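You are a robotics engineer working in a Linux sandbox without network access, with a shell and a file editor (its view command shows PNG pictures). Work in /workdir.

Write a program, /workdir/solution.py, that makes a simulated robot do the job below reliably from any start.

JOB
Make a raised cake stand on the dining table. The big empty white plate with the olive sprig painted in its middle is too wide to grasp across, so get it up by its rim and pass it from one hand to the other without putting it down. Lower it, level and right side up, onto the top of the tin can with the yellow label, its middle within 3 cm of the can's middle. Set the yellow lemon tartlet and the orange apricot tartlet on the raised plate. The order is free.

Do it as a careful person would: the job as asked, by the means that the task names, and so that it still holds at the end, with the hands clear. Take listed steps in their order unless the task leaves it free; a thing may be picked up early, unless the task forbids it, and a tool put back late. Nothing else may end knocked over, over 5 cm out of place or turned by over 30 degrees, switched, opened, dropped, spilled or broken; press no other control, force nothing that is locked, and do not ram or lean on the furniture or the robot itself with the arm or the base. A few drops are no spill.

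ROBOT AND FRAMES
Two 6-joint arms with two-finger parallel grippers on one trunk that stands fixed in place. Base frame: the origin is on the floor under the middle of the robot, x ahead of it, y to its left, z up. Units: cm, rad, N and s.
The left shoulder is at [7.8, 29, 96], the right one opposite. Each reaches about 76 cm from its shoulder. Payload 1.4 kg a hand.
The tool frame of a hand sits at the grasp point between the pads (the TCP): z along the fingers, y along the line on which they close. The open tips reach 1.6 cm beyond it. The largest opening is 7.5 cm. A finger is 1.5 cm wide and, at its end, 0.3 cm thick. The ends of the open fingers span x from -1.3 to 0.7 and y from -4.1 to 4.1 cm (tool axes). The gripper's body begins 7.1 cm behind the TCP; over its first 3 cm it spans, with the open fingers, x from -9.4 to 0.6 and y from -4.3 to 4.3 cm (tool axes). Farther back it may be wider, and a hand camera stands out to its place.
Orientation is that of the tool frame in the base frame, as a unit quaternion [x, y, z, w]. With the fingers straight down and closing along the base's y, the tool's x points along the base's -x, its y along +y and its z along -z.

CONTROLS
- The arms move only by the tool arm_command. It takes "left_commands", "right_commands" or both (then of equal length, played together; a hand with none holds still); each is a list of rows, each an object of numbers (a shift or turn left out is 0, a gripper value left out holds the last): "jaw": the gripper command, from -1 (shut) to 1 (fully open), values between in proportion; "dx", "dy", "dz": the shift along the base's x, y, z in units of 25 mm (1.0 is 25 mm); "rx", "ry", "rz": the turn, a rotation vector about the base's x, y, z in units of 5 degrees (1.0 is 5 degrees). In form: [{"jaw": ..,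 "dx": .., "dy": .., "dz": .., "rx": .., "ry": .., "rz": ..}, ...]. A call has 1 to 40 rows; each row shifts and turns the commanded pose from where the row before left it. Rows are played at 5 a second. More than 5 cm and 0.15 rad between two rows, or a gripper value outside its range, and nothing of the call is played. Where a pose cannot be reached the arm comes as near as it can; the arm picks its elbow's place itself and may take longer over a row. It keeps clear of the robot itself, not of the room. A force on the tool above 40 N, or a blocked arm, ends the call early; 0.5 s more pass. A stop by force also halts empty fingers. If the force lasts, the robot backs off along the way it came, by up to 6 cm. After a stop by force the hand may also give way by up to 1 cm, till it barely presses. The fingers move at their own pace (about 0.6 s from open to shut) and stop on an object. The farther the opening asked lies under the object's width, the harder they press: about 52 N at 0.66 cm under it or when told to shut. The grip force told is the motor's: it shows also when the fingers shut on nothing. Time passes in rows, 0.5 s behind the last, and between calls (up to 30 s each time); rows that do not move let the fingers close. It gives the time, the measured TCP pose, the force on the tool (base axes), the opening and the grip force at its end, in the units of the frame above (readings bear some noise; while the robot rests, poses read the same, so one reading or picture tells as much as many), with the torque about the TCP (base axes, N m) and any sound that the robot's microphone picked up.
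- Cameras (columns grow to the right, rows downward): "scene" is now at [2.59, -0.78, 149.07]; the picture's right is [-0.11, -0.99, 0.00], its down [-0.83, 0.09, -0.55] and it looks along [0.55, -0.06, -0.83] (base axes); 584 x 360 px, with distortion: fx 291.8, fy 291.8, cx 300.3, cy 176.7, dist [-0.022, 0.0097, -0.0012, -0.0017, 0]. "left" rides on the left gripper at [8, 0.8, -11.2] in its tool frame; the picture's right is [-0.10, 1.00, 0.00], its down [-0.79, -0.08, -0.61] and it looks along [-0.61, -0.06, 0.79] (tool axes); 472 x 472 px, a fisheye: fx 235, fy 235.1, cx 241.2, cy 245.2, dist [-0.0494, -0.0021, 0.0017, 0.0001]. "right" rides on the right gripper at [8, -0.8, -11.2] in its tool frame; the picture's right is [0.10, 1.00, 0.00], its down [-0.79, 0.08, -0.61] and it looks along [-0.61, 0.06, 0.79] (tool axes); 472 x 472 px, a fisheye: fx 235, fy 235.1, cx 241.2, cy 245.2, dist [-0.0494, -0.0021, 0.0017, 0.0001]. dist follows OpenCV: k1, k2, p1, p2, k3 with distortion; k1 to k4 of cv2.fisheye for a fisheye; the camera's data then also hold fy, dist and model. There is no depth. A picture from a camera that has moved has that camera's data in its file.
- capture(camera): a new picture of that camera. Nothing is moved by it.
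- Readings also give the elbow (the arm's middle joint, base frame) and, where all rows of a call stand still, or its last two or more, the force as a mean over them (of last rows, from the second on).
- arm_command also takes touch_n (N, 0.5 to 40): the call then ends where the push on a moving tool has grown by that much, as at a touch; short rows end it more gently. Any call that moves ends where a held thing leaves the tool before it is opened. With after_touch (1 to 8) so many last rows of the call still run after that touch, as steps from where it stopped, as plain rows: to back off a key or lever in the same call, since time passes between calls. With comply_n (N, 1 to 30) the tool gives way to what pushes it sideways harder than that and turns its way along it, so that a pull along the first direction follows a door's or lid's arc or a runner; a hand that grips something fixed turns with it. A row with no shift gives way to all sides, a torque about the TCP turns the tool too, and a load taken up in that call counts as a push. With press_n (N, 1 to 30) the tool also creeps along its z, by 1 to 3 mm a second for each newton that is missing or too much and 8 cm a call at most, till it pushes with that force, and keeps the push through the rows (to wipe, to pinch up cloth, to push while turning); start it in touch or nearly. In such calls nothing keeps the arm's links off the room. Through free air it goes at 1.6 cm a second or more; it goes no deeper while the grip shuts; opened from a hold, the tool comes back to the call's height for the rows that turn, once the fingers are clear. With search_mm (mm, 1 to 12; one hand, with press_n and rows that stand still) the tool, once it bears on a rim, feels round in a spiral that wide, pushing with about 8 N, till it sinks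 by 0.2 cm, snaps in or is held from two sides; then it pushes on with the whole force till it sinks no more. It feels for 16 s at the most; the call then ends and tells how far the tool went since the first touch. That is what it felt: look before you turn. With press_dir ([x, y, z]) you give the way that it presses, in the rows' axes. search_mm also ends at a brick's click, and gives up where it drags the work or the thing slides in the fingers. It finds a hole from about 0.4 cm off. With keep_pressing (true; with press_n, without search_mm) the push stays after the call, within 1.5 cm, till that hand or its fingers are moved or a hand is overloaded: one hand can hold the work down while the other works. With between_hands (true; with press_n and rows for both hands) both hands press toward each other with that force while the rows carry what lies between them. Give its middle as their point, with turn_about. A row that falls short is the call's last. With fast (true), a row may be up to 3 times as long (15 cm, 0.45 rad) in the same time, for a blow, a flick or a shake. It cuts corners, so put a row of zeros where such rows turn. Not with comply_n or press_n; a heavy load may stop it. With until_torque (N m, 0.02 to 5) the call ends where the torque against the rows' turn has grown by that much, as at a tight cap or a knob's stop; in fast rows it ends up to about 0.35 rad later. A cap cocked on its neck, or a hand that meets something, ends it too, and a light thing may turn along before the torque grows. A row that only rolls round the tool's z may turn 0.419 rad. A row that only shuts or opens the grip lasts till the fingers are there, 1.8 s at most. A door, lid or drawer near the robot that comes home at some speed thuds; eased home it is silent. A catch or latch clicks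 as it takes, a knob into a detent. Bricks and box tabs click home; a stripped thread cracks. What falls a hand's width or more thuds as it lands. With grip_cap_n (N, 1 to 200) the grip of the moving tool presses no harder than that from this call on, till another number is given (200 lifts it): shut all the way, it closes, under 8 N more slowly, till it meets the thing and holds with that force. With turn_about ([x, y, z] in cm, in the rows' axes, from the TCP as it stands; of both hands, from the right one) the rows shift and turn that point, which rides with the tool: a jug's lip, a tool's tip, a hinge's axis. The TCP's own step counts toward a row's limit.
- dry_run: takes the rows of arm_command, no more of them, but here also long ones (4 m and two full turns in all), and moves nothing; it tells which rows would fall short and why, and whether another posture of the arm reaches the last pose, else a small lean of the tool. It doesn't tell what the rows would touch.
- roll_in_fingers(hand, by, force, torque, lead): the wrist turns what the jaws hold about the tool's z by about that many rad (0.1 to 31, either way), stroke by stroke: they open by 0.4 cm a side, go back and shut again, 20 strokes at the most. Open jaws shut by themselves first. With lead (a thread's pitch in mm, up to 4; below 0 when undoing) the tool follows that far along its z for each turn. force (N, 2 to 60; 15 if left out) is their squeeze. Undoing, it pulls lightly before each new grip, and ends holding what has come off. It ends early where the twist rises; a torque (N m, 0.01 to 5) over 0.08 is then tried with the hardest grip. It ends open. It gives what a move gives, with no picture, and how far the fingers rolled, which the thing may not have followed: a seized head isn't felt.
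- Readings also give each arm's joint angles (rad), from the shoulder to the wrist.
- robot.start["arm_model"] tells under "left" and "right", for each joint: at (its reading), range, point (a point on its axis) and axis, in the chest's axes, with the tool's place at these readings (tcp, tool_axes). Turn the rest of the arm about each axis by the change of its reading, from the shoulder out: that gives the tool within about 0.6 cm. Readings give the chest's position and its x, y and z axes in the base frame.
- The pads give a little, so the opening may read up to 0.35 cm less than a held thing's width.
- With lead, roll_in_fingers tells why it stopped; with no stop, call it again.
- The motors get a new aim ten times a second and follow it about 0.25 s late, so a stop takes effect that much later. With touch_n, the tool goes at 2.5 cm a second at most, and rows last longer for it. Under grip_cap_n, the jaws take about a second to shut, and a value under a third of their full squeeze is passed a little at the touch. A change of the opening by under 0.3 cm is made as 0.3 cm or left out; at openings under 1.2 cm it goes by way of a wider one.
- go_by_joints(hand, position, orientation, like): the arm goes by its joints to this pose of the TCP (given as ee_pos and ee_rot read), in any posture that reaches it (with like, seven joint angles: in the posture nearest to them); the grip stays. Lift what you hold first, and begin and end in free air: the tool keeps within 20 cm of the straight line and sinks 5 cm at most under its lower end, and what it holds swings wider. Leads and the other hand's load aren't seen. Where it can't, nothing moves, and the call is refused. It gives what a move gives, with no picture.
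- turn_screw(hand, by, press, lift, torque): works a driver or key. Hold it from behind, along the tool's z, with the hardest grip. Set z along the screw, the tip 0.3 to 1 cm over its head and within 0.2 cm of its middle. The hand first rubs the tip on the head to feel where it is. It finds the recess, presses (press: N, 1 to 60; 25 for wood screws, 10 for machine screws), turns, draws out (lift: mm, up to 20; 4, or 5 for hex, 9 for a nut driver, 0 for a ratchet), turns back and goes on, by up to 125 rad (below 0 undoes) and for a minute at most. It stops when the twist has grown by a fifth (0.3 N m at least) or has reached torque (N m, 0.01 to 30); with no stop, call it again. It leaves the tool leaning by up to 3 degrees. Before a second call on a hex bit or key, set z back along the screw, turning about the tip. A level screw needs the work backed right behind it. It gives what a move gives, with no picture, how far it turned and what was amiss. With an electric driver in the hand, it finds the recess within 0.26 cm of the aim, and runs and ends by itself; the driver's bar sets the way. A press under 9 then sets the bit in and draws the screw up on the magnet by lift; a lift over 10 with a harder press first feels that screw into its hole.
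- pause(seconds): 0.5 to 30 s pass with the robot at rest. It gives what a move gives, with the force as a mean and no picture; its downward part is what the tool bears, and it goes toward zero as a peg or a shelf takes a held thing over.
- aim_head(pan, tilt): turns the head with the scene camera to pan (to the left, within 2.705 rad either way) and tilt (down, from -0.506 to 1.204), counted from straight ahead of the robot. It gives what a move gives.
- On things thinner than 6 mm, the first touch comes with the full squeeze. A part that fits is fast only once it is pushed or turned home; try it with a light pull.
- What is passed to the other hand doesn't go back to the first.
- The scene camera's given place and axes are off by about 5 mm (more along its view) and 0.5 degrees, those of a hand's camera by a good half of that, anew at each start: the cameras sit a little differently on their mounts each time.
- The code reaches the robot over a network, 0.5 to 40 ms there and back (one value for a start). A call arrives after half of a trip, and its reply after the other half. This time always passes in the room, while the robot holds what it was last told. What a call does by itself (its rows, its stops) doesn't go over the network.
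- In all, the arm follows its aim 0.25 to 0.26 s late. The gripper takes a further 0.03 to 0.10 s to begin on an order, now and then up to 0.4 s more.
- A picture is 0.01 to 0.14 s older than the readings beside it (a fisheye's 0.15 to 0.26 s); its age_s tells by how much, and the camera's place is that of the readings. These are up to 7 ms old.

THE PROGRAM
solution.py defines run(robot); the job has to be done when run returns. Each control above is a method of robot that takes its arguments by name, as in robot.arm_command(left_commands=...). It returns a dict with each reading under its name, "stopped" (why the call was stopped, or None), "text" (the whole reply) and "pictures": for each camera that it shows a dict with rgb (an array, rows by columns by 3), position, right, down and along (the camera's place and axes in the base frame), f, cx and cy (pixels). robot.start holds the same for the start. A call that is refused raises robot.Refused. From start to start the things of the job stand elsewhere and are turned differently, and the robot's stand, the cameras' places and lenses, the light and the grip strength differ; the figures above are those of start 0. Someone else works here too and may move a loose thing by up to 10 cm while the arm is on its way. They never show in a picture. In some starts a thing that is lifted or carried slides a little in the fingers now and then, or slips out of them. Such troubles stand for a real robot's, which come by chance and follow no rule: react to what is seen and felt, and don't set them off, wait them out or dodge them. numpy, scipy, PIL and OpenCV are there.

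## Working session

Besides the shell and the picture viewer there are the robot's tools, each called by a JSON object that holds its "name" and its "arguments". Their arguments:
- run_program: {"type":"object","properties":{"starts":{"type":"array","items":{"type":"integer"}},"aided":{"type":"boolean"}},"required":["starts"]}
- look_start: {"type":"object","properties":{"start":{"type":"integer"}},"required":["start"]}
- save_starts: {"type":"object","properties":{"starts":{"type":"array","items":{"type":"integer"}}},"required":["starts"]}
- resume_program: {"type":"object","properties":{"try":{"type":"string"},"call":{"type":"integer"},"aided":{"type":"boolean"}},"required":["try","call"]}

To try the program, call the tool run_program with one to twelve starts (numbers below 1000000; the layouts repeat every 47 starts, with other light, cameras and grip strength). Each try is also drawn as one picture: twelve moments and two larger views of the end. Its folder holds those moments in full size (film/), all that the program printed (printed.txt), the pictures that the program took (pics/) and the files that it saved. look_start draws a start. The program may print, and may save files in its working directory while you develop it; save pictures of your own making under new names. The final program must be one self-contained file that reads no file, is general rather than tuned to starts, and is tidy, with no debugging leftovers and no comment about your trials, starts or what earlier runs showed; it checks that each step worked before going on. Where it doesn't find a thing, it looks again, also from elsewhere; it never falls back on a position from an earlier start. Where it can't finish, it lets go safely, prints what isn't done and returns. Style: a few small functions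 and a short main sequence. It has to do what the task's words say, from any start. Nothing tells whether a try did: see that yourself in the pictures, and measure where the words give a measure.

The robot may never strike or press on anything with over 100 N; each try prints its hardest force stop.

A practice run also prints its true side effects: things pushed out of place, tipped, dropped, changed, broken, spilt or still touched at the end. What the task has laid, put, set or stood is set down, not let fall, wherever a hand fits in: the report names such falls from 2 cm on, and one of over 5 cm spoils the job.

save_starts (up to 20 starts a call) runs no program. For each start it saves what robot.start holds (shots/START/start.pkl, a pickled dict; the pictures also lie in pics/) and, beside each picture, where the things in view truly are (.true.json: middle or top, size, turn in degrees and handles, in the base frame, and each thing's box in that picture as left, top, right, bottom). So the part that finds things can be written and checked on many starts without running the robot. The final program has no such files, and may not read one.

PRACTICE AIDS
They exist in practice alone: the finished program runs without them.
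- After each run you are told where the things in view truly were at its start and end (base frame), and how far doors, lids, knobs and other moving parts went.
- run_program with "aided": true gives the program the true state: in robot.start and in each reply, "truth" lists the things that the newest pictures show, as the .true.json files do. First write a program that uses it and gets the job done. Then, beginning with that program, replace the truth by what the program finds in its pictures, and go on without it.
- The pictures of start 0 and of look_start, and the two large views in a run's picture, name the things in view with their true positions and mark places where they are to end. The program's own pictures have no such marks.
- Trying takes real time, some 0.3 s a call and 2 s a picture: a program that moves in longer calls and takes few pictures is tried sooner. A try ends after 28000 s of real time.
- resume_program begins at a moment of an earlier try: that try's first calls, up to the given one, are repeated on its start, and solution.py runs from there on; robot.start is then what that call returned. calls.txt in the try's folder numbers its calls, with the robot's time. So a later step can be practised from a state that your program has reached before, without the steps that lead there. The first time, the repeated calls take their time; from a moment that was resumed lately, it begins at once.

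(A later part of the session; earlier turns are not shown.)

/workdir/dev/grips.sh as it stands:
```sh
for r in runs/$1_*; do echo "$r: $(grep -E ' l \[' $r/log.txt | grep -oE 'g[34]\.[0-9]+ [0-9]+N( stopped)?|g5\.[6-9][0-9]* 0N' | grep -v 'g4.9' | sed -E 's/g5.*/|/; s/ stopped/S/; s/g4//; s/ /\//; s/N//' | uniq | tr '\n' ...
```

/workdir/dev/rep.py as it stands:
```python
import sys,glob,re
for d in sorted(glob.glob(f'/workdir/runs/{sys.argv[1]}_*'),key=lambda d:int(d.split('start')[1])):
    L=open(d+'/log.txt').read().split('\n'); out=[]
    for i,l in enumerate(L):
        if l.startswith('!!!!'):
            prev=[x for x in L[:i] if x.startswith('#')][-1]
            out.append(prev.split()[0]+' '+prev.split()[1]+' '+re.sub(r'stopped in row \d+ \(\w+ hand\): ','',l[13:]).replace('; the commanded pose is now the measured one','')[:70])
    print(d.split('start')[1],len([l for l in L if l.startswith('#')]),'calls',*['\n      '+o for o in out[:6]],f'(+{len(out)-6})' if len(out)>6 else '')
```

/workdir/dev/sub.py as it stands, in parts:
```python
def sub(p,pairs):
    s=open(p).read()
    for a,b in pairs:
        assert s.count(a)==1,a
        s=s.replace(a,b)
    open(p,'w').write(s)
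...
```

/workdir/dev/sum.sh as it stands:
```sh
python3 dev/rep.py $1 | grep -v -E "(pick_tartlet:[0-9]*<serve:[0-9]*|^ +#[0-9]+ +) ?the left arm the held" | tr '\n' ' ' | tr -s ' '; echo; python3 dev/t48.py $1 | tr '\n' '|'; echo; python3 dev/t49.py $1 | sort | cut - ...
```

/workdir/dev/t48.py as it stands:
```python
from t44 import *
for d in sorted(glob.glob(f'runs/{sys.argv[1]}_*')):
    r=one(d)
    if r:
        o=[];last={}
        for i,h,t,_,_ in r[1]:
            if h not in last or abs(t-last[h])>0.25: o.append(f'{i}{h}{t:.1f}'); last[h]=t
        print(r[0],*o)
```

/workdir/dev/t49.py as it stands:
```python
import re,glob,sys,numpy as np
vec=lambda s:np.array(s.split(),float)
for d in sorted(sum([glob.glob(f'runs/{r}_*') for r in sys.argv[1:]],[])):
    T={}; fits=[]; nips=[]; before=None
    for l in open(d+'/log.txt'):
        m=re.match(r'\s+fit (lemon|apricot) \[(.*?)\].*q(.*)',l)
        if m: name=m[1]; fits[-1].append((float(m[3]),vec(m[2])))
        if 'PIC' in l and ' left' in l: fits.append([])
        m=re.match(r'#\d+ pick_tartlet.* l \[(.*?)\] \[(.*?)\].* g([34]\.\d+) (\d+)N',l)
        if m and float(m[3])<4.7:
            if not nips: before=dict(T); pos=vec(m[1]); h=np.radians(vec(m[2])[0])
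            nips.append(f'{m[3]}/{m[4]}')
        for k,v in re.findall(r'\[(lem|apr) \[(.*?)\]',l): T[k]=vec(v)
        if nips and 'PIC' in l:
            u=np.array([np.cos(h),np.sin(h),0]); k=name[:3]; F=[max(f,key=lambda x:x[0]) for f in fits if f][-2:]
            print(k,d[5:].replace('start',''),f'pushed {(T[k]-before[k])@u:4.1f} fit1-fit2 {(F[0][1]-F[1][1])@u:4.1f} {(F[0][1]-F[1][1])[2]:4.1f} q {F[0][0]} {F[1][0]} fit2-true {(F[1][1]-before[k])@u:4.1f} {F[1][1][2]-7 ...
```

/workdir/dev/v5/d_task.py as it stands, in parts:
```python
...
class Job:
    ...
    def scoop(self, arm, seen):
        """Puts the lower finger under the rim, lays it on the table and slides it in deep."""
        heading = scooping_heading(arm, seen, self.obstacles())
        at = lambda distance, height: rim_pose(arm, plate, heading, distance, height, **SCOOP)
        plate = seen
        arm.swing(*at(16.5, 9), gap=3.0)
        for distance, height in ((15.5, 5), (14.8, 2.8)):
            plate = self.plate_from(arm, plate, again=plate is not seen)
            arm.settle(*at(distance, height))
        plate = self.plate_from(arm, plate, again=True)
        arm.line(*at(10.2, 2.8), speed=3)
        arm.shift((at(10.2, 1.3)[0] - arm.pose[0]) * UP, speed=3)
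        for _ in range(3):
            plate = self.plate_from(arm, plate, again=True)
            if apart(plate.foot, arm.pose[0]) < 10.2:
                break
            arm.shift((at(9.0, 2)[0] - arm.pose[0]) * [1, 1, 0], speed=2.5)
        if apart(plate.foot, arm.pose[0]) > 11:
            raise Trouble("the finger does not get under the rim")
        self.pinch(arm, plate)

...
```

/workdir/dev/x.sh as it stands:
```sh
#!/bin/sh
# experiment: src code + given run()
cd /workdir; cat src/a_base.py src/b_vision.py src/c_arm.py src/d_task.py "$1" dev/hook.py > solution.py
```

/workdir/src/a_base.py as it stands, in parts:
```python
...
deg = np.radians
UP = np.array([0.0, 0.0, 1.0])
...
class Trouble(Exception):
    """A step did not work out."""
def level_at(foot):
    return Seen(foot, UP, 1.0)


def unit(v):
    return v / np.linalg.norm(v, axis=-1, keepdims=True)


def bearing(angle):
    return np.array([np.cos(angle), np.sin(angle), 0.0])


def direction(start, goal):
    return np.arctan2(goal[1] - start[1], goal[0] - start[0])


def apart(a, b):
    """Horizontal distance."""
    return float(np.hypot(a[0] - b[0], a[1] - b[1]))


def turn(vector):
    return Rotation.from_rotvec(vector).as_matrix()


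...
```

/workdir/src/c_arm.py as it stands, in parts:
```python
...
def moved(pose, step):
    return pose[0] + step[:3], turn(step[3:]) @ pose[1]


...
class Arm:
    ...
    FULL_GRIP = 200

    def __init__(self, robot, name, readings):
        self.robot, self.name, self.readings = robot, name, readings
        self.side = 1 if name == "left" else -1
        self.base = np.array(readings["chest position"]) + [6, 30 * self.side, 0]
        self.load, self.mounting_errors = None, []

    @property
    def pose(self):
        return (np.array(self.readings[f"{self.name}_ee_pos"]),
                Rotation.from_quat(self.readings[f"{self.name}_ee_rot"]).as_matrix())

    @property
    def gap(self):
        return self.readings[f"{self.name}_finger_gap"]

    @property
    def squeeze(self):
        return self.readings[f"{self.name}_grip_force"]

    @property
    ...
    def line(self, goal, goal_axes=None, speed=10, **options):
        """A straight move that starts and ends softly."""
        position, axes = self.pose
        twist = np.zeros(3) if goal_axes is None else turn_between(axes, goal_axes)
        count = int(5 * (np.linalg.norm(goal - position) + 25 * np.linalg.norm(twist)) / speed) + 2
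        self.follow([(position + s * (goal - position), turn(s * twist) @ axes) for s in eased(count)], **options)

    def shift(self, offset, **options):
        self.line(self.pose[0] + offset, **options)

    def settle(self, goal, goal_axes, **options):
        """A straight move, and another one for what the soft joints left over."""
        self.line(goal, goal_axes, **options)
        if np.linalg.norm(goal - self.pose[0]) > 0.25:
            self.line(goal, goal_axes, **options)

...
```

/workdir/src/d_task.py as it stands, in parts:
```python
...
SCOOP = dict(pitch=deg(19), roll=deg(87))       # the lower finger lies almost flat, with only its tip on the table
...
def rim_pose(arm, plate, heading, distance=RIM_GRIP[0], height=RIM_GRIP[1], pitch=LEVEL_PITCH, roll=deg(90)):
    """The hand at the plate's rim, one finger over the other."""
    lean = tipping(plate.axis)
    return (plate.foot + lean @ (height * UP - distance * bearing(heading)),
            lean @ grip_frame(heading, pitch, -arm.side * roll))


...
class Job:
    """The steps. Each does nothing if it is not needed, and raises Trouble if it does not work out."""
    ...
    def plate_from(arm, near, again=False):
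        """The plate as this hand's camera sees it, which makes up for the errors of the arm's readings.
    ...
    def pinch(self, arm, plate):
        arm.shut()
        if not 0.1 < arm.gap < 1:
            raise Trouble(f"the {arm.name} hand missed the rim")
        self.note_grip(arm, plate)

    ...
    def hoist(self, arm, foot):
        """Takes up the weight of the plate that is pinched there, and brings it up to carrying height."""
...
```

{"name": "run_program", "arguments": {"starts": [2063,2026,2064,2057,2027,2059,2065,2066,2067,2068,2069,2070], "aided": true}}

```text
start 2063: the program ran to its end; ended at 285 s after 194 calls; force stops 0; side effects: none; picture: runs/072_start2063/film.png
truly, at the start (base frame, cm): dinner plate middle [54.1, -41.0, 77.4], turned -24.0 degrees; can of fruit middle [68.5, 0.4, 82.2], turned 88.0 degrees; lemon tartlet middle [52.3, 11.0, 78.1], turned 115.0 degrees; apricot tartlet middle [58.2, 24.0, 78.8], turned 71.0 degrees
truly, at the end (base frame, cm): dinner plate middle [67.8, 0.2, 88.9], turned 19.0 degrees; can of fruit middle [68.5, 0.4, 82.2], turned 88.0 degrees; lemon tartlet middle [68.4, 4.8, 90.5], turned 112.0 degrees; apricot tartlet middle [64.1, -1.2, 91.2], turned 48.0 degrees
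Done.

start 2026: the program ran to its end; ended at 215 s after 140 calls; force stops 0; side effects: none; picture: runs/072_start2026/film.png
truly, at the start (base frame, cm): dinner plate middle [54.3, -29.2, 77.4], turned 113.0 degrees; can of fruit middle [56.7, 6.5, 82.2], turned -158.0 degrees; lemon tartlet middle [48.4, 24.1, 78.1], turned -100.0 degrees; apricot tartlet middle [56.5, 24.8, 78.8], turned 5.0 degrees
truly, at the end (base frame, cm): dinner plate middle [56.6, 6.5, 88.9], turned 142.0 degrees; can of fruit middle [56.7, 6.5, 82.2], turned -158.0 degrees; lemon tartlet middle [56.9, 11.0, 90.5], turned -123.0 degrees; apricot tartlet middle [52.5, 4.7, 91.2], turned -12.0 degrees
Done.

start 2064: the program ran to its end; ended at 251 s after 164 calls; force stops 0; side effects: none; picture: runs/072_start2064/film.png
truly, at the start (base frame, cm): dinner plate middle [52.1, -28.5, 77.4], turned -21.0 degrees; can of fruit middle [65.8, -4.2, 82.2], turned 111.0 degrees; lemon tartlet middle [53.4, -0.5, 78.1], turned -74.0 degrees; apricot tartlet middle [60.2, 21.2, 78.8], turned -179.0 degrees
truly, at the end (base frame, cm): dinner plate middle [66.0, -4.1, 88.9], turned -3.0 degrees; can of fruit middle [65.8, -4.2, 82.2], turned 111.0 degrees; lemon tartlet middle [66.2, 0.0, 90.5], turned -80.0 degrees; apricot tartlet middle [61.6, -7.1, 91.2], turned 126.0 degrees
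Done.

start 2057: the program ran to its end; ended at 227 s after 148 calls; force stops 0; side effects: none; picture: runs/072_start2057/film.png
truly, at the start (base frame, cm): dinner plate middle [52.4, -37.3, 77.4], turned -98.0 degrees; can of fruit middle [72.3, -9.1, 82.2], turned 107.0 degrees; lemon tartlet middle [47.4, -0.1, 78.1], turned -146.0 degrees; apricot tartlet middle [62.9, 26.5, 78.8], turned -27.0 degrees
truly, at the end (base frame, cm): dinner plate middle [71.6, -9.0, 88.9], turned -49.0 degrees; can of fruit middle [72.3, -9.1, 82.2], turned 107.0 degrees; lemon tartlet middle [71.5, -4.7, 90.5], turned -128.0 degrees; apricot tartlet middle [68.1, -11.2, 91.2], turned -44.0 degrees
Done.

start 2027: the program ran to its end; ended at 240 s after 167 calls; force stops 0; side effects: none; picture: runs/072_start2027/film.png
truly, at the start (base frame, cm): dinner plate middle [62.3, -15.7, 77.4], turned 53.0 degrees; can of fruit middle [71.0, 10.0, 82.2], turned -70.0 degrees; lemon tartlet middle [40.4, 11.2, 78.1], turned 84.0 degrees; apricot tartlet middle [45.0, 26.5, 78.8], turned 27.0 degrees; wire napkin holder middle [34.3, 54.8, 81.1], turned -149.0 degrees
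truly, at the end (base frame, cm): dinner plate middle [70.8, 9.9, 88.9], turned 70.0 degrees; can of fruit middle [71.0, 10.0, 82.2], turned -70.0 degrees; lemon tartlet middle [70.1, 14.4, 90.5], turned 84.0 degrees; apricot tartlet middle [67.7, 6.2, 91.2], turned 4.0 degrees; wire napkin holder middle [34.3, 54.8, 81.1], turned -149.0 degrees; white napkin middle [34.3, 54.8, 77.8], its own corners [[37.0, 65.3, 77.7], [36.4, 65.0, 77.8], [36.8, 64.6, 77.9], [37.0, 64.6, 78.0]], 27% lying open; flower bunch middle [55.3, 51.8, 102.0], turned -153.0 degrees; strawberry tartlet middle [28.6, 72.5, 80.0], turned -135.0 degrees; flower jug middle [52.9, 53.0, 86.6], turned 168.0 degrees; cake plate middle [25.8, 75.3, 77.6], turned -135.0 degrees
Done.

start 2059: the program ran to its end; ended at 220 s after 143 calls; force stops 0; side effects: none; picture: runs/072_start2059/film.png
truly, at the start (base frame, cm): dinner plate middle [49.5, -38.0, 77.4], turned -26.0 degrees; can of fruit middle [66.9, -7.5, 82.2], turned -82.0 degrees; lemon tartlet middle [48.8, 22.1, 78.1], turned 63.0 degrees; apricot tartlet middle [67.4, 18.8, 78.8], turned -20.0 degrees
truly, at the end (base frame, cm): dinner plate middle [66.1, -7.4, 88.9], turned 17.0 degrees; can of fruit middle [66.9, -7.5, 82.2], turned -82.0 degrees; lemon tartlet middle [65.6, -2.8, 90.5], turned 58.0 degrees; apricot tartlet middle [62.3, -9.3, 91.2], turned -29.0 degrees
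Done.

start 2065: the program ran to its end; ended at 216 s after 141 calls; force stops 0; side effects: none; picture: runs/072_start2065/film.png
truly, at the start (base frame, cm): dinner plate middle [53.1, -32.4, 77.4], turned -172.0 degrees; can of fruit middle [67.2, 7.3, 82.2], turned -150.0 degrees; lemon tartlet middle [49.4, 17.8, 78.1], turned -122.0 degrees; apricot tartlet middle [65.5, 24.5, 78.8], turned 53.0 degrees
truly, at the end (base frame, cm): dinner plate middle [67.4, 7.4, 88.9], turned -135.0 degrees; can of fruit middle [67.2, 7.3, 82.2], turned -150.0 degrees; lemon tartlet middle [67.3, 12.0, 90.5], turned -132.0 degrees; apricot tartlet middle [63.1, 5.5, 91.2], turned 33.0 degrees
Done.

start 2066: the program ran to its end; ended at 255 s after 172 calls; force stops 0; side effects: none; picture: runs/072_start2066/film.png
truly, at the start (base frame, cm): dinner plate middle [47.5, -46.6, 77.4], turned -95.0 degrees; can of fruit middle [71.6, -2.8, 82.2], turned -164.0 degrees; lemon tartlet middle [49.3, 6.3, 78.1], turned 18.0 degrees; apricot tartlet middle [67.0, 22.3, 78.8], turned 162.0 degrees
truly, at the end (base frame, cm): dinner plate middle [71.9, -2.8, 88.9], turned -46.0 degrees; can of fruit middle [71.6, -2.8, 82.2], turned -164.0 degrees; lemon tartlet middle [70.3, 1.6, 90.5], turned 31.0 degrees; apricot tartlet middle [68.6, -6.4, 91.2], turned 149.0 degrees
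Done.

start 2067: the program ran to its end; ended at 233 s after 151 calls; force stops 0; side effects: none; picture: runs/072_start2067/film.png
truly, at the start (base frame, cm): dinner plate middle [55.1, -26.8, 77.4], turned -157.0 degrees; can of fruit middle [75.0, -9.8, 82.2], turned -81.0 degrees; lemon tartlet middle [50.4, 17.2, 78.1], turned 101.0 degrees; apricot tartlet middle [64.6, 12.1, 78.8], turned -166.0 degrees
truly, at the end (base frame, cm): dinner plate middle [74.4, -9.8, 88.9], turned -112.0 degrees; can of fruit middle [75.0, -9.8, 82.2], turned -81.0 degrees; lemon tartlet middle [73.6, -4.9, 90.5], turned 111.0 degrees; apricot tartlet middle [71.1, -12.2, 91.2], turned -154.0 degrees
Done.

start 2068: the program ran to its end; ended at 245 s after 161 calls; force stops 0; side effects: none; picture: runs/072_start2068/film.png
truly, at the start (base frame, cm): dinner plate middle [52.2, -34.7, 77.4], turned -82.0 degrees; can of fruit middle [62.4, -13.1, 82.2], turned 16.0 degrees; lemon tartlet middle [47.2, 20.0, 78.1], turned -136.0 degrees; apricot tartlet middle [70.9, 23.1, 78.8], turned -57.0 degrees
truly, at the end (base frame, cm): dinner plate middle [62.0, -13.2, 88.9], turned -56.0 degrees; can of fruit middle [62.4, -13.1, 82.2], turned 16.0 degrees; lemon tartlet middle [63.5, -9.3, 90.5], turned -155.0 degrees; apricot tartlet middle [57.8, -14.0, 91.2], turned -93.0 degrees
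Done.

start 2069: the program ran to its end; ended at 220 s after 142 calls; force stops 0; side effects: none; picture: runs/072_start2069/film.png
truly, at the start (base frame, cm): dinner plate middle [53.4, -36.4, 77.4], turned -7.0 degrees; can of fruit middle [74.0, 1.9, 82.2], turned 41.0 degrees; lemon tartlet middle [53.4, -3.2, 78.1], turned 130.0 degrees; apricot tartlet middle [59.8, 18.6, 78.8], turned 121.0 degrees
truly, at the end (base frame, cm): dinner plate middle [74.2, 2.0, 88.9], turned 36.0 degrees; can of fruit middle [74.0, 1.9, 82.2], turned 41.0 degrees; lemon tartlet middle [73.4, 6.2, 90.5], turned 151.0 degrees; apricot tartlet middle [70.4, -0.5, 91.2], turned 117.0 degrees
Done.

start 2070: the program ran to its end; ended at 218 s after 137 calls; force stops 0; side effects: none; picture: runs/072_start2070/film.png
truly, at the start (base frame, cm): dinner plate middle [54.5, -32.6, 77.4], turned 150.0 degrees; can of fruit middle [64.5, -7.2, 82.2], turned -56.0 degrees; lemon tartlet middle [48.9, 5.2, 78.1], turned -108.0 degrees; apricot tartlet middle [71.3, 18.5, 78.8], turned -79.0 degrees
truly, at the end (base frame, cm): dinner plate middle [64.4, -7.1, 88.9], turned 168.0 degrees; can of fruit middle [64.5, -7.2, 82.2], turned -56.0 degrees; lemon tartlet middle [66.6, -3.3, 90.5], turned -119.0 degrees; apricot tartlet middle [60.3, -7.6, 91.2], turned -111.0 degrees
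Done.
```

```bash
cd /workdir && mkdir -p dev/v6 && cp src/*.py dev/v6/ && sh dev/sum.sh 072 | head -2; sh dev/grips.sh 072; grep -E "scoop:.* r \[" runs/072_start20{57,27}/log.txt | cut -c14-140 | grep -E "F\[ ?-[0-9]{2}" -A3
```

```text
2026 137 calls 2027 164 calls 2057 145 calls 2059 140 calls 2063 190 calls #46 raise_tartlet:918<place_tartlet:926 the left arm the held thing left the tool 2064 160 calls #81 pick_tartlet:901<serve:943 the apricot tartlet is not where it was 2065 138 calls 2066 169 calls 2067 148 calls 2068 157 calls #42 pick_tartlet:901<serve:943 the lemon tartlet is not where it was 2069 139 calls 2070 134 calls 
072_start2026 8r8.7 9r9.9 45l8.3|072_start2027 7r8.9 47l8.1 57l8.4 64l8.7|072_start2057 8r8.0 48l8.4 53l8.7|072_start2059 8r8.4 48l8.4 52l8.7|072_start2063 8r8.3 20r8.6 30r8.3 57l8.3|072_start2064 8r8.6 9r9.0 55l8.3|072_start2065 8r8.8 47l8.5|072_start2066 8r8.4 10r8.7 20r8.4 47l8.5 51l8.9 64l8.5 69l8.9|072_start2067 8r8.2 47l8.4 50l8.7|072_start2068 8r8.5 38r8.8 55l7.9|072_start2069 8r8.8 9r9.6 46l8.3 50l8.7|072_start2070 8r9.1 44l8.5|
2026: .37/7 .32/5 .32/4 .32/5 .32/4 .32/5 .32/4 | .22/1S .22/1 .22/2 | 
2027: .21/3 .21/4 .21/3 .21/4 | .21/1S .21/1 .21/2 .21/1 | 
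2057: .29/6 .29/5 .29/6 .29/5 | .22/1S .22/1 .22/2 .22/1 | 
2059: .29/6 .29/5 .29/6 .29/5 | .21/1S .21/1 .21/2 .21/1 | 
2063: .29/6 | .26/7 .22/8 .22/7 .22/8 .22/7 | .22/1S .22/1 .22/0 | 
2064: .25/4 .25/3 .25/4 .25/5 .25/4 | .2/1S .2/0 .2/1 | 
2065: .27/5 .27/4 .27/5 .27/4 .27/5 | .28/1S .2/1 .2/2 .2/1 .2/2 .2/1 .2/2 .2/1 .2/2 | 
2066: .28/4 .28/5 .28/4 | .2/1S .2/1 .2/0 .2/1 .2/0 .2/1 | 
2067: .4/6 .4/7 .4/6 .4/7 .4/6 .4/7 | .22/1S .22/2 .22/1 .22/2 .22/1 .22/2 | 
2068: .3/4 .3/5 | .2/1S .2/0 .2/1 | 
2069: .29/4 .29/5 .29/4 .29/5 .29/4 | .22/1S .22/1 | 
2070: .3/5 .3/4 .3/5 .3/4 .3/5 .3/4 .3/5 | .08/1 .08/2 .08/1 .08/2 .08/1 | 
```

```bash
cd /workdir && grep -v "fit plate" runs/072_start2063/log.txt | awk '/^#40 /,/^#62 /' | cut -c1-200; grep -v "fit plate" runs/072_start2066/log.txt | awk '/^#13 /,/^#28 /' | cut -c1-150
cat > dev/x14.py <<'EOF'
def run(robot):
    job=Job(robot); arm=job.right; job.table=76.5; self=job
    plate=level_at(np.array([52.0,-37.5,77.3])); heading=deg(25)
    plate=self.plate_from(arm,plate)
    at = lambda distance, height: rim_pose(arm, plate, heading, distance, height, **SCOOP)
    for _ in range(4):
        plate = self.plate_from(arm, plate, again=True)
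        if apart(plate.foot, arm.pose[0]) < 10.2:
            break
        inward = (at(9.0, 2)[0] - arm.pose[0]) * [1, 1, 0]
        arm.shift(inward, speed=2.5)
        if arm.drag > 12:       # a steeper hand does not catch on the table's edge
            arm.line(*moved(arm.pose, np.append(0.4 * UP - inward, deg(3) * bearing(heading + np.pi / 2))), speed=4)
    self.pinch(arm, plate); self.hoist(arm,plate.foot)
EOF
sh dev/x.sh dev/x14.py
```

```text
#40 pick_tartlet:900<serve:943 t54 l [50.9 10.7 84.8] [-23  45   0] F[-4  1  1] g7.49 0N 
#41 pick_tartlet:900<serve:943 t55 l [51.5 10.6 84.9] [-23  44   0] F[-2  0 -1] g7.49 0N 
#42 pick_tartlet:901<serve:943 PIC18 left
      fit lemon [52.4 10.3 78.1] ax[0. 0.] q0.73
      fit lemon [52.4 10.3 78.1] ax[0. 0.] q0.73
      fit lemon with crust [52.7 10.1 78.1] ax[0. 0.] q0.85
#43 pick_tartlet:907<serve:943 t57 l [52.5 10.3 79.8] [-23  44   0] F[-4  0  1] g7.49 0N 
#44 pick_tartlet:910<serve:943 t62 l [53.  10.1 80.1] [-23  43   0] F[0 0 2] g4.29 6N 
#45 carry:709<pick_tartlet:912 PIC19 scene [lem [52.5 11.1 76.6] 0]
#46 raise_tartlet:918<place_tartlet:926 t66 l [48.6 12.  91.7] [-23  45   0] F[-4  1  0] g1.62 0N stopped in row 10 (left hand): the held thing left the tool; the commanded pose is now the measured on
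!!!! TROUBLE the left arm stopped in row 10 (left hand): the held thing left the tool; the commanded pose is now the measured one
#48 withdraw:953<clear_hands:967 t70 l [48.6 11.9 91.7] [-23  45   0] F[ 0  0 -1] g5.81 0N 
#49 withdraw:958<clear_hands:967 t72 l [ 45.1  13.5 104. ] [-24  46   0] F[ 0  0 -3] g5.81 0N 
#50 withdraw:960<clear_hands:967 t77 l [ 22.1  49.  102.8] [31 79  1] F[2 0 1] g5.81 0N 
#51 serve:940 PIC20 scene [din [ 53.7 -41.6  94.4] 7] [lem [50.6 11.2 76.5] 0]
      on plate [] [0.04, 0.03, 0.02]
#52 tartlets_on_table:857<spot_tartlet:865 PIC21 scene
      fit can [68.  -0.4 77.7] ax[0. 0.] q0.67
#53 pick_tartlet:895<serve:943 PIC22 scene
#54 carry:709<pick_tartlet:897 PIC23 scene
#55 carry:717<pick_tartlet:897 t80 r [ 44.  -44.4  98.6] [11 13 89] F[ 2 -3 -7] g0.33 60N 
#56 carry:718<pick_tartlet:897 PIC24 scene [din [ 53.8 -41.9  96.2] 2]
#57 carry:717<pick_tartlet:897 t82 r [ 43.7 -44.2  99.9] [12 10 88] F[ 4 -3 -6] g0.33 59N 
#58 carry:718<pick_tartlet:897 PIC25 scene [din [ 53.5 -41.6  97.9] 0]
#59 pick_tartlet:898<serve:943 t88 l [44.8 12.7 97.8] [-24  43  -1] F[0 1 2] g7.49 0N 
#60 pick_tartlet:900<serve:943 t90 l [46.9 11.8 90.3] [-24  44   0] F[-1  1  2] g7.49 0N 
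#61 pick_tartlet:901<serve:943 PIC26 left
      fit lemon [51.1 10.1 78.1] ax[0. 0.] q0.71
      fit lemon [51.1 10.1 78.1] ax[0. 0.] q0.71
      fit lemon with crust [51.1 10.  78.5] ax[0. 0.] q0.79
#62 pick_tartlet:900<serve:943 t92 l [49.1 10.9 84.8] [-24  45   0] F[-4  2  2] g7.49 0N 
#13 scoop:736<lift_plate:799 PIC4 right
#14 scoop:737<lift_plate:799 t26 r [ 34.6 -52.   79.8] [24 21 86] F[-1  1  2] g3.04 0N 
#15 scoop:737<lift_plate:799 t27 r [ 34.6 -52.   79.5] [24 21 86] F[-1 -1  2] g3.04 0N 
#16 scoop:738<lift_plate:799 PIC5 right
#17 scoop:739<lift_plate:799 t30 r [ 38.2 -50.2  78.9] [24 21 88] F[-1 -2 -1] g3.04 1N 
#18 scoop:740<lift_plate:799 t31 r [ 38.5 -50.2  78.6] [24 21 87] F[-1  0  3] g3.04 0N 
#19 scoop:742<lift_plate:799 PIC6 right
#20 scoop:746<lift_plate:799 t33 r [ 39.7 -49.9  78.4] [23 21 87] F[-2 -3  1] g3.04 0N 
#21 scoop:742<lift_plate:799 PIC7 right [din [ 47.6 -46.6  76.5] 0]
#22 pinch:724<scoop:751 t35 r [ 39.9 -49.9  78.9] [24 20 87] F[-1 -2  1] g0.32 54N 
#23 hoist:771<lift_plate:800 t39 r [ 38.8 -49.8  83.5] [24 14 89] F[ 2 -2 -8] g0.32 54N 
#24 carry:709<hoist:773 PIC8 scene [din [ 46.9 -46.1  82.4] 2]
#25 carry:717<hoist:773 t42 r [ 38.1 -47.3  95.3] [ 2 12 84] F[ 1 -4 -8] g0.32 54N 
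#26 carry:718<hoist:773 PIC9 scene [din [ 46.7 -47.2  95.1] 3]
#27 carry:717<hoist:773 t44 r [ 38.7 -46.4  94.1] [ 4 13 86] F[-2  1 -6] g0.32 54N 
#28 carry:718<hoist:773 PIC10 scene [din [ 47.4 -46.1  93.7] 0]
```

{"name": "resume_program", "arguments": {"try": "070_start2057", "call": 13, "aided": true}}

```text
start 2057: the program ran to its end; ended at 45 s after 18 calls; force stops 0; side effects: dinner plate is still touched; picture: runs/073_start2057/film.png
truly, at the start (base frame, cm): dinner plate middle [52.4, -37.3, 77.4], turned -98.0 degrees; can of fruit middle [72.3, -9.1, 82.2], turned 107.0 degrees; lemon tartlet middle [47.4, -0.1, 78.1], turned -146.0 degrees; apricot tartlet middle [62.9, 26.5, 78.8], turned -27.0 degrees
truly, at the end (base frame, cm): dinner plate middle [52.5, -37.9, 92.3], turned -103.0 degrees; can of fruit middle [72.3, -9.1, 82.2], turned 107.0 degrees; lemon tartlet middle [47.4, -0.1, 78.1], turned -146.0 degrees; apricot tartlet middle [62.9, 26.5, 78.8], turned -27.0 degrees
```

```bash
cd /workdir && grep -v "fit plate" runs/073_start2057/log.txt | cut -c1-160
```

```text
#1 __init__:622 PIC0 left [din [ 52.5 -37.3  76.5] 0] [can [72.3 -9.1 76.5] 0] [lem [47.4 -0.1 76.5] 0] [apr [62.9 26.5 76.5] 0]
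#2 __init__:622 PIC1 right
#3 run:1013 PIC2 right
#4 run:1016 PIC3 right
#5 run:1020 t29 r [ 42.  -42.   79.2] [25 19 88] F[-17  -6   8] g3.0 0N 
#6 run:1022 t31 r [ 41.7 -42.   79.2] [25 21 86] F[ 2 -1 -2] g3.0 0N 
#7 run:1016 PIC4 right
#8 run:1020 t33 r [ 42.1 -41.7  79.2] [25 22 87] F[-9 -2  3] g3.0 1N 
#9 run:1016 PIC5 right
#10 run:1020 t34 r [ 42.2 -41.6  79.2] [25 22 90] F[-20  -4   8] g3.0 1N 
#11 run:1022 t36 r [ 42.3 -41.7  79.2] [25 25 88] F[-3 -2 -2] g3.0 0N 
#12 run:1016 PIC6 right
#13 pinch:724<run:1023 t38 r [ 43.  -41.8  80.7] [27 21 85] F[-4 -1  0] g0.37 49N 
#14 hoist:771<run:1023 t42 r [ 41.8 -42.1  84.8] [25 17 88] F[ 2 -1 -8] g0.33 49N 
#16 carry:709<hoist:773 PIC7 scene [din [ 52.8 -38.   81.5] 6]
#17 carry:717<hoist:773 t45 r [ 41.2 -41.3  93.8] [22 11 85] F[ 2 -2 -8] g0.33 50N 
#18 carry:718<hoist:773 PIC8 scene [din [ 52.5 -37.9  91.4] 1]
```

```bash
cd /workdir && cat > dev/x14.py <<'EOF'
def run(robot):
    job=Job(robot); arm=job.right; job.table=76.5; self=job
    plate=level_at(np.array([52.0,-37.5,77.3])); heading=deg(25)
    plate=self.plate_from(arm,plate)
    at = lambda distance, height: rim_pose(arm, plate, heading, distance, height, **SCOOP)
    for _ in range(4):
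        plate = self.plate_from(arm, plate, again=True)
        if apart(plate.foot, arm.pose[0]) < 10.2:
            break
        inward = (at(9.0, 2)[0] - arm.pose[0]) * [1, 1, 0]
        arm.shift(inward, speed=2.5)
        if arm.drag > 10:
            position, axes = arm.pose
            arm.line(position - inward, axes @ turn(arm.side * deg(8) * UP), speed=4)
            arm.shift(inward, speed=2.5)
            arm.line(arm.pose[0], arm.pose[1] @ turn(-arm.side * deg(5) * UP), speed=4)
    self.pinch(arm, plate); self.hoist(arm,plate.foot)
EOF
sh dev/x.sh dev/x14.py;  grep -E "scoop:|pinch" runs/059_start2027/log.txt | cut -c1-140 | head -20
```

```text
#7 scoop:700<lift_plate:762 t18 r [ 52.2 -28.7  86.9] [51 19 87] F[-1  0  2] g3.02 0N 
#8 scoop:702<lift_plate:762 PIC1 right
#9 scoop:703<lift_plate:762 t20 r [ 52.7 -28.5  81.8] [52 19 88] F[-1 -1  0] g3.02 0N 
#10 scoop:703<lift_plate:762 t22 r [ 52.9 -28.4  81.9] [52 19 88] F[-3  0  1] g3.02 0N 
#11 scoop:702<lift_plate:762 PIC2 right
#12 scoop:703<lift_plate:762 t23 r [ 53.4 -27.4  80. ] [53 19 87] F[-4  1  4] g3.02 0N 
#13 scoop:703<lift_plate:762 t24 r [ 53.7 -27.5  80. ] [52 19 86] F[-1  0  2] g3.02 0N 
#14 scoop:704<lift_plate:762 PIC3 right
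#15 scoop:705<lift_plate:762 t27 r [ 56.  -23.7  79.4] [52 19 88] F[-5  0  2] g3.04 0N 
#16 scoop:706<lift_plate:762 t29 r [ 56.1 -23.7  79.2] [52 18 88] F[-6 -2  6] g3.02 0N 
#17 scoop:708<lift_plate:762 PIC4 right
#18 scoop:711<lift_plate:762 t30 r [ 56.2 -23.7  79.2] [53 18 89] F[-12  -6   9] g3.02 0N 
#19 scoop:708<lift_plate:762 PIC5 right
#20 scoop:711<lift_plate:762 t32 r [ 56.3 -23.6  79.2] [54 18 92] F[-19 -11  11] g3.02 0N 
#21 scoop:708<lift_plate:762 PIC6 right
#22 scoop:711<lift_plate:762 t34 r [ 58.6 -21.   79.3] [52 18 88] F[-6 -2  4] g3.02 0N 
#23 pinch:690<scoop:714 t36 r [ 59.  -20.8  79.5] [52 17 86] F[-1 -2  2] g0.38 59N 
#122 pinch:690<take_rim:726 t179 l [47.5  3.1 96.1] [-67   9 -85] F[-3  2  1] g0.32 58N 
```

{"name": "resume_program", "arguments": {"try": "070_start2057", "call": 13, "aided": true}}

```text
start 2057: the program ran to its end; ended at 43 s after 15 calls; force stops 1, the hardest at 42 N; side effects: none; picture: runs/074_start2057/film.png
truly, at the start (base frame, cm): dinner plate middle [52.4, -37.3, 77.4], turned -98.0 degrees; can of fruit middle [72.3, -9.1, 82.2], turned 107.0 degrees; lemon tartlet middle [47.4, -0.1, 78.1], turned -146.0 degrees; apricot tartlet middle [62.9, 26.5, 78.8], turned -27.0 degrees
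truly, at the end (base frame, cm): dinner plate middle [52.5, -37.3, 77.4], turned -98.0 degrees; can of fruit middle [72.3, -9.1, 82.2], turned 107.0 degrees; lemon tartlet middle [47.4, -0.1, 78.1], turned -146.0 degrees; apricot tartlet middle [62.9, 26.5, 78.8], turned -27.0 degrees
uncaught the right arm stopped in row 4 (right hand): the force on the tool passed its limit at 42 N (the readings are from after the stop); the commanded pose is now the measured one
```

```bash
cd /workdir && grep -v "fit plate" runs/074_start2057/log.txt | cut -c1-160
```

```text
#1 __init__:622 PIC0 left [din [ 52.5 -37.3  76.5] 0] [can [72.3 -9.1 76.5] 0] [lem [47.4 -0.1 76.5] 0] [apr [62.9 26.5 76.5] 0]
#2 __init__:622 PIC1 right
#3 run:1013 PIC2 right
#4 run:1016 PIC3 right
#5 run:1020 t28 r [ 42.  -42.   79.2] [25 19 88] F[-18  -5   8] g3.0 0N 
#6 run:1023 t31 r [ 41.6 -42.2  78.8] [25 19 78] F[ 1 -2 -3] g3.0 0N 
#7 run:1024 t32 r [ 41.9 -41.8  78.8] [25 19 81] F[-12  -7   3] g3.0 1N 
#8 run:1025 t34 r [ 42.  -41.8  78.9] [24 19 85] F[-15  -5   6] g3.03 2N 
#9 run:1016 PIC4 right
#10 run:1020 t36 r [ 42.1 -41.7  78.9] [24 20 87] F[-27  -7  10] g3.0 1N 
#11 run:1023 t38 r [ 41.9 -41.7  78.7] [25 19 79] F[-12  -6   2] g3.0 0N 
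#12 run:1024 t40 r [ 42.  -41.6  78.7] [25 19 80] F[-24 -10   7] g3.0 0N 
#13 run:1025 t42 r [ 42.1 -41.6  78.8] [25 20 85] F[-26  -9   9] g3.03 1N 
#14 run:1016 PIC5 right
#15 run:1020 t43 r [ 42.  -41.1  78.9] [26 20 88] F[ 0 -1  0] g3.0 0N stopped in row 4 (right hand): the force on the tool passed its limit at 42 N (the reading
!!!! TROUBLE the right arm stopped in row 4 (right hand): the force on the tool passed its limit at 42 N (the readings are from after the stop); the commanded p
```

```bash
cd /workdir && cat > dev/x14.py <<'EOF'
def run(robot):
    job=Job(robot); arm=job.right; job.table=76.5; self=job
    heading=direction(np.zeros(3),arm.pose[1][:,2]); plate=level_at(arm.pose[0]+10.8*bearing(heading)-2*UP)
    plate=self.plate_from(arm,plate)
    at = lambda distance, height: rim_pose(arm, plate, heading, distance, height, **SCOOP)
    down=-1.2*UP
    for _ in range(4):
        plate = self.plate_from(arm, plate, again=True)
        if apart(plate.foot, arm.pose[0]) < 10.2:
            break
        inward = (at(9.0, 2)[0] - arm.pose[0]) * [1, 1, 0]
        arm.shift(inward, speed=2.5)
        if arm.drag > 10:
            for step in (-inward, -down, inward, down):
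                arm.shift(step, speed=3)
    self.pinch(arm, plate); self.hoist(arm,plate.foot)
EOF
sh dev/x.sh dev/x14.py
```

```text
(no output)
```

{"name": "resume_program", "arguments": {"try": "070_start2057", "call": 13, "aided": true}}

```text
start 2057: the program ran to its end; ended at 44 s after 16 calls; force stops 0; side effects: dinner plate is still touched; picture: runs/075_start2057/film.png
truly, at the start (base frame, cm): dinner plate middle [52.4, -37.3, 77.4], turned -98.0 degrees; can of fruit middle [72.3, -9.1, 82.2], turned 107.0 degrees; lemon tartlet middle [47.4, -0.1, 78.1], turned -146.0 degrees; apricot tartlet middle [62.9, 26.5, 78.8], turned -27.0 degrees
truly, at the end (base frame, cm): dinner plate middle [52.3, -37.7, 92.7], turned -103.0 degrees; can of fruit middle [72.3, -9.1, 82.2], turned 107.0 degrees; lemon tartlet middle [47.4, -0.1, 78.1], turned -146.0 degrees; apricot tartlet middle [62.9, 26.5, 78.8], turned -27.0 degrees
```

{"name": "resume_program", "arguments": {"try": "059_start2027", "call": 16, "aided": true}}

```text
start 2027: the program ran to its end; ended at 73 s after 35 calls; force stops 0; side effects: dinner plate is still touched; picture: runs/076_start2027/film.png
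truly, at the start (base frame, cm): dinner plate middle [62.3, -15.7, 77.4], turned 53.0 degrees; can of fruit middle [71.0, 10.0, 82.2], turned -70.0 degrees; lemon tartlet middle [40.4, 11.2, 78.1], turned 84.0 degrees; apricot tartlet middle [45.0, 26.5, 78.8], turned 27.0 degrees; wire napkin holder middle [34.3, 54.8, 81.1], turned -149.0 degrees
truly, at the end (base frame, cm): dinner plate middle [62.6, -15.6, 94.3], turned 42.0 degrees; can of fruit middle [71.0, 10.0, 82.2], turned -70.0 degrees; lemon tartlet middle [40.4, 11.2, 78.1], turned 84.0 degrees; apricot tartlet middle [45.0, 26.5, 78.8], turned 27.0 degrees; wire napkin holder middle [34.3, 54.8, 81.1], turned -149.0 degrees; white napkin middle [34.3, 54.8, 77.8], its own corners [[37.0, 65.3, 77.7], [36.4, 65.0, 77.8], [36.8, 64.6, 77.9], [37.0, 64.6, 78.0]], 27% lying open; strawberry tartlet middle [28.6, 72.5, 80.0], turned -135.0 degrees; flower bunch middle [56.1, 52.7, 101.9], turned -135.0 degrees; cake plate middle [25.8, 75.3, 77.6], turned -135.0 degrees; flower jug middle [53.4, 52.9, 86.6], turned 175.0 degrees; raspberry tartlet middle [29.0, 77.8, 79.4], turned -135.0 degrees
```

```bash
cd /workdir && grep -hv "fit plate" runs/07[56]_start*/log.txt | grep -E " r \[|din" | cut -c1-120
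```

```text
#1 __init__:622 PIC0 left [din [ 52.5 -37.3  76.5] 0] [can [72.3 -9.1 76.5] 0] [lem [47.4 -0.1 76.5] 0] [apr [62.9 26.5 
#5 run:1021 t29 r [ 42.  -41.9  79.2] [25 19 88] F[-17  -6   8] g3.0 1N 
#6 run:1024 t30 r [ 41.7 -42.2  79. ] [25 19 85] F[0 1 0] g3.0 0N 
#7 run:1024 t32 r [ 41.7 -42.1  79.9] [25 19 86] F[ 2 -2 -6] g3.0 0N 
#8 run:1024 t34 r [ 42.9 -41.   79.6] [25 20 86] F[-4  0  1] g3.03 2N 
#9 run:1024 t35 r [ 43.2 -41.2  79.4] [25 18 85] F[-4  1  6] g3.0 0N 
#10 run:1017 PIC4 right [din [ 52.9 -37.1  76.5] 0]
#11 pinch:724<run:1025 t37 r [ 43.4 -41.3  79.8] [25 18 85] F[-3 -1  4] g0.33 49N 
#12 hoist:771<run:1025 t40 r [ 42.2 -41.5  84.1] [25 14 87] F[ 2 -1 -9] g0.33 49N 
#14 carry:709<hoist:773 PIC5 scene [din [ 52.2 -37.3  81.5] 3]
#15 carry:717<hoist:773 t44 r [ 42.1 -40.9  93.9] [21 10 85] F[ 2 -3 -8] g0.33 50N 
#16 carry:718<hoist:773 PIC6 scene [din [ 52.3 -37.7  91.8] 1]
#1 __init__:622 PIC0 left [din [ 62.3 -15.7  76.5] 0] [can [71.  10.  76.5] 0] [lem [40.4 11.2 76.5] 0] [apr [45.  26.5 
#5 run:1021 t32 r [ 56.2 -23.7  79.2] [53 18 90] F[-12  -5   8] g3.02 0N 
#6 run:1024 t33 r [ 56.1 -23.8  79.2] [53 17 89] F[ 0 -3  2] g3.01 0N 
#7 run:1024 t35 r [ 56.1 -23.8  79.1] [52 19 88] F[ 3 -2 -3] g3.02 0N 
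#8 run:1024 t36 r [ 56.2 -23.7  79.1] [52 19 90] F[-10  -5   3] g3.02 0N 
#9 run:1024 t38 r [ 56.2 -23.8  79. ] [53 19 90] F[-13  -6   8] g3.02 0N 
#11 run:1021 t40 r [ 56.3 -23.7  79. ] [54 18 92] F[-18 -10   9] g3.02 0N 
#12 run:1024 t41 r [ 56.3 -23.8  79. ] [54 18 92] F[-5 -6  5] g3.02 0N 
#13 run:1024 t43 r [ 56.3 -23.8  79.1] [53 19 91] F[-2 -6 -1] g3.02 0N 
#14 run:1024 t44 r [ 56.4 -23.6  79.1] [53 19 92] F[-14  -9   6] g3.04 0N 
#15 run:1024 t46 r [ 56.4 -23.7  79. ] [54 18 93] F[-16 -10  10] g3.02 0N 
#17 run:1021 t48 r [ 56.4 -23.6  79. ] [55 18 95] F[-23 -15  11] g3.02 0N 
#18 run:1024 t49 r [ 56.4 -23.7  79. ] [55 18 94] F[-11 -13   7] g3.02 0N 
#19 run:1024 t51 r [ 56.4 -23.7  79.1] [54 19 94] F[ -5 -12   1] g3.02 0N 
#20 run:1024 t52 r [ 56.4 -23.5  79.1] [54 19 94] F[-16 -16   4] g3.04 0N 
#21 run:1024 t54 r [ 56.4 -23.6  79. ] [55 18 94] F[-22 -15  12] g3.02 0N 
#23 run:1021 t56 r [ 56.4 -23.4  79. ] [55 18 96] F[-26 -19  13] g3.04 0N 
#24 run:1024 t57 r [ 56.5 -23.6  79. ] [55 18 96] F[-17 -16   9] g3.02 1N 
#25 run:1024 t59 r [ 56.5 -23.6  79.1] [55 18 96] F[-10 -17   4] g3.02 0N 
#26 run:1024 t60 r [ 56.5 -23.5  79.1] [55 18 96] F[-20 -18   7] g3.04 0N 
#27 run:1024 t62 r [ 56.5 -23.4  79. ] [55 18 96] F[-26 -19  13] g3.02 0N 
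#28 pinch:724<run:1025 t64 r [ 59.3 -18.6  79.8] [54 17 86] F[-2  0  2] g0.34 59N 
#29 hoist:771<run:1025 t67 r [ 58.  -20.1  82.1] [52 17 90] F[ 3  0 -8] g0.34 59N 
#31 carry:709<hoist:773 PIC7 scene [din [ 64.6 -11.8  78.7] 7]
#32 carry:717<hoist:773 t72 r [ 55.  -23.2  95.1] [44 11 85] F[ 4  0 -8] g0.34 59N 
#33 carry:718<hoist:773 PIC8 scene [din [ 62.8 -15.8  92.8] 2]
#34 carry:717<hoist:773 t73 r [ 54.8 -23.1  95.5] [44 10 87] F[ 2  1 -4] g0.34 59N 
#35 carry:718<hoist:773 PIC9 scene [din [ 62.6 -15.6  93.4] 1]
```

```bash
cd /workdir && PYTHONPATH=dev python3 - <<'EOF'
from sub import *
sub('src/d_task.py',[('''        for _ in range(4):
            plate = self.plate_from(arm, plate, again=True)
            if apart(plate.foot, arm.pose[0]) < 10.2:
                break
            inward = (at(9.0, 2)[0] - arm.pose[0]) * [1, 1, 0]
            arm.shift(inward, speed=2.5)
            if arm.drag > 12:       # a steeper hand does not catch on the table's edge
                arm.line(*moved(arm.pose, np.append(0.4 * UP - inward, deg(3) * bearing(heading + np.pi / 2))), speed=4)
''','''        for _ in range(3):
            plate = self.plate_from(arm, plate, again=True)
            if apart(plate.foot, arm.pose[0]) < 10.2:
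                break
            arm.slide((at(9.0, 2)[0] - arm.pose[0]) * [1, 1, 0])
''')])
sub('src/c_arm.py',[('''    @property
    def drag(self):
        """The horizontal force on the hand."""
        return np.hypot(*self.readings[f"{self.name}_wrist_force"][:2])

''',''),
('''    def settle(self, goal''','''    def slide(self, offset):
        """Slides a fingertip along the table. Where it catches, it is lifted over that place."""
        for lifts in range(4):
            self.shift(offset, speed=2.5)
            if self.readings[f"{self.name}_wrist_force"] @ unit(offset) > -9:
                return self.shift(-UP, speed=3) if lifts else None
            self.shift(1.2 * UP - offset, speed=3)
        raise Trouble(f"the {self.name} hand is stuck")

    def settle(self, goal''')])
sub('dev/x14.py',[('''        inward = (at(9.0, 2)[0] - arm.pose[0]) * [1, 1, 0]
        arm.shift(inward, speed=2.5)
        if arm.drag > 10:
            for step in (-inward, -down, inward, down):
                arm.shift(step, speed=3)
''','''        arm.slide((at(9.0, 2)[0] - arm.pose[0]) * [1, 1, 0])
''')])
EOF
sh dev/x.sh dev/x14.py; grep -E " l \[" runs/072_start2027/log.txt | cut -c1-110 | tail -32
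```

```text
#102 withdraw:953<place_tartlet:934 t143 l [47.6 -9.3 98.9] [-38  44   0] F[-4  4 -2] g5.81 0N 
#103 withdraw:958<place_tartlet:934 t145 l [ 46.6  -8.3 102.8] [-38  45   0] F[ 0  0 -2] g5.81 0N 
#104 withdraw:960<place_tartlet:934 t152 l [ 22.   49.  103.1] [30 79  0] F[1 0 0] g5.81 0N 
#107 take_rim:756<hand_over:810 t160 l [ 44.6  11.  109.4] [-67  12 -89] F[-1  1  3] g5.53 0N 
#109 take_rim:759<hand_over:810 t162 l [ 44.1   9.3 105.5] [-68  10 -86] F[0 1 3] g5.53 0N 
#110 take_rim:759<hand_over:810 t164 l [ 44.1   9.1 104.8] [-67  10 -86] F[2 1 1] g5.53 0N 
#112 take_rim:759<hand_over:810 t165 l [ 44.    8.9 102.5] [-67  10 -86] F[0 1 2] g5.53 0N 
#113 take_rim:759<hand_over:810 t166 l [ 44.   9. 102.] [-67  10 -86] F[0 0 1] g5.53 0N 
#115 take_rim:761<hand_over:810 t169 l [44.6  8.6 97.4] [-67  10 -86] F[0 0 2] g5.53 0N 
#116 take_rim:762<hand_over:810 t171 l [46.5  3.1 95.9] [-67  11 -87] F[-3  1  1] g5.53 0N 
#117 take_rim:762<hand_over:810 t172 l [46.9  3.1 96.3] [-67  10 -86] F[-3  1  1] g5.53 0N 
#118 pinch:724<take_rim:763 t174 l [46.9  3.1 96.2] [-67  10 -86] F[-3  1  0] g0.34 59N 
#120 hand_over:813 t177 l [47.1  2.9 96. ] [-67  10 -86] F[-5  3 -3] g0.34 59N 
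#127 carry:717<lower_onto_can:830 t193 l [56.2 10.4 95. ] [-61  10 -87] F[-5  0 -5] g0.34 59N 
#129 carry:717<lower_onto_can:830 t196 l [64.6 18.5 95.9] [-55  10 -85] F[-8 -1 -5] g0.34 59N 
#132 carry:717<lower_onto_can:831 t197 l [64.7 18.5 93.3] [-55   9 -85] F[-2  0 -4] g0.34 58N 
#136 carry:717<lower_onto_can:836 t199 l [64.5 18.6 93.5] [-55  10 -87] F[ 6  0 -9] g0.34 59N 
#138 carry:717<lower_onto_can:836 t201 l [64.3 18.6 95.9] [-55  10 -86] F[ 1 -1 -9] g0.32 59N 
#141 carry:717<set_on_can:849 t204 l [51.3 24.7 97. ] [-45  10 -84] F[ 4  1 -7] g0.32 59N 
#143 carry:717<set_on_can:849 t208 l [38.7 30.8 96.3] [-34  10 -84] F[ 3  2 -6] g0.32 59N 
#147 carry:717<lower_onto_can:830 t211 l [50.9 25.  96.1] [-44   9 -85] F[-6  0 -5] g0.32 59N 
#149 carry:717<lower_onto_can:830 t215 l [65.  18.7 95.5] [-55   8 -87] F[-8 -1 -4] g0.32 59N 
#151 carry:717<lower_onto_can:830 t216 l [64.3 18.8 94.5] [-57  10 -87] F[12  2 -9] g0.32 59N 
#153 carry:717<lower_onto_can:830 t218 l [64.1 18.8 95.9] [-56   9 -85] F[ 8  1 -8] g0.32 59N 
#156 carry:717<lower_onto_can:831 t220 l [64.  18.9 95.3] [-56   9 -84] F[ 1  0 -4] g0.32 59N 
#158 carry:717<lower_onto_can:831 t221 l [64.1 18.9 92.7] [-56   9 -85] F[ 0  1 -4] g0.32 59N 
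#160 lower_onto_can:833<set_on_can:845 t223 l [64.1 19.  90.3] [-55   9 -85] F[ 0 -1 -4] g0.32 58N 
#161 set_on_can:847 t226 l [64.1 19.  90. ] [-55   9 -85] F[ 1 -1 -1] g0.32 59N 
#162 withdraw:955<set_on_can:848 t229 l [64.  18.9 90. ] [-55   9 -85] F[ 2  0 -1] g5.02 0N 
#163 withdraw:956<set_on_can:848 t231 l [59.8 25.3 91. ] [-55   9 -85] F[ 5  1 -2] g5.02 0N 
#164 withdraw:958<set_on_can:848 t234 l [ 57.4  28.4 103.7] [-55  10 -87] F[ 0 -1 -3] g5.02 0N 
#165 withdraw:960<set_on_can:848 t240 l [ 21.9  49.4 103.3] [27 80 -1] F[0 0 0] g5.02 0N 
```

{"name": "resume_program", "arguments": {"try": "059_start2027", "call": 16, "aided": true}}

```text
start 2027: the program ran to its end; ended at 50 s after 19 calls; force stops 0; side effects: dinner plate is still touched; picture: runs/077_start2027/film.png
truly, at the start (base frame, cm): dinner plate middle [62.3, -15.7, 77.4], turned 53.0 degrees; can of fruit middle [71.0, 10.0, 82.2], turned -70.0 degrees; lemon tartlet middle [40.4, 11.2, 78.1], turned 84.0 degrees; apricot tartlet middle [45.0, 26.5, 78.8], turned 27.0 degrees; wire napkin holder middle [34.3, 54.8, 81.1], turned -149.0 degrees
truly, at the end (base frame, cm): dinner plate middle [62.6, -16.2, 94.1], turned 45.0 degrees; can of fruit middle [71.0, 10.0, 82.2], turned -70.0 degrees; lemon tartlet middle [40.4, 11.2, 78.1], turned 84.0 degrees; apricot tartlet middle [45.0, 26.5, 78.8], turned 27.0 degrees; wire napkin holder middle [34.3, 54.8, 81.1], turned -149.0 degrees; white napkin middle [34.3, 54.8, 77.8], its own corners [[37.0, 65.3, 77.7], [36.4, 65.0, 77.8], [36.8, 64.6, 77.9], [37.0, 64.6, 78.0]], 27% lying open; strawberry tartlet middle [28.6, 72.5, 80.0], turned -135.0 degrees; flower bunch middle [56.1, 52.7, 101.9],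 turned -135.0 degrees; cake plate middle [25.8, 75.3, 77.6], turned -135.0 degrees; flower jug middle [53.4, 52.9, 86.6], turned 175.0 degrees; raspberry tartlet middle [29.0, 77.8, 79.4], turned -135.0 degrees
```

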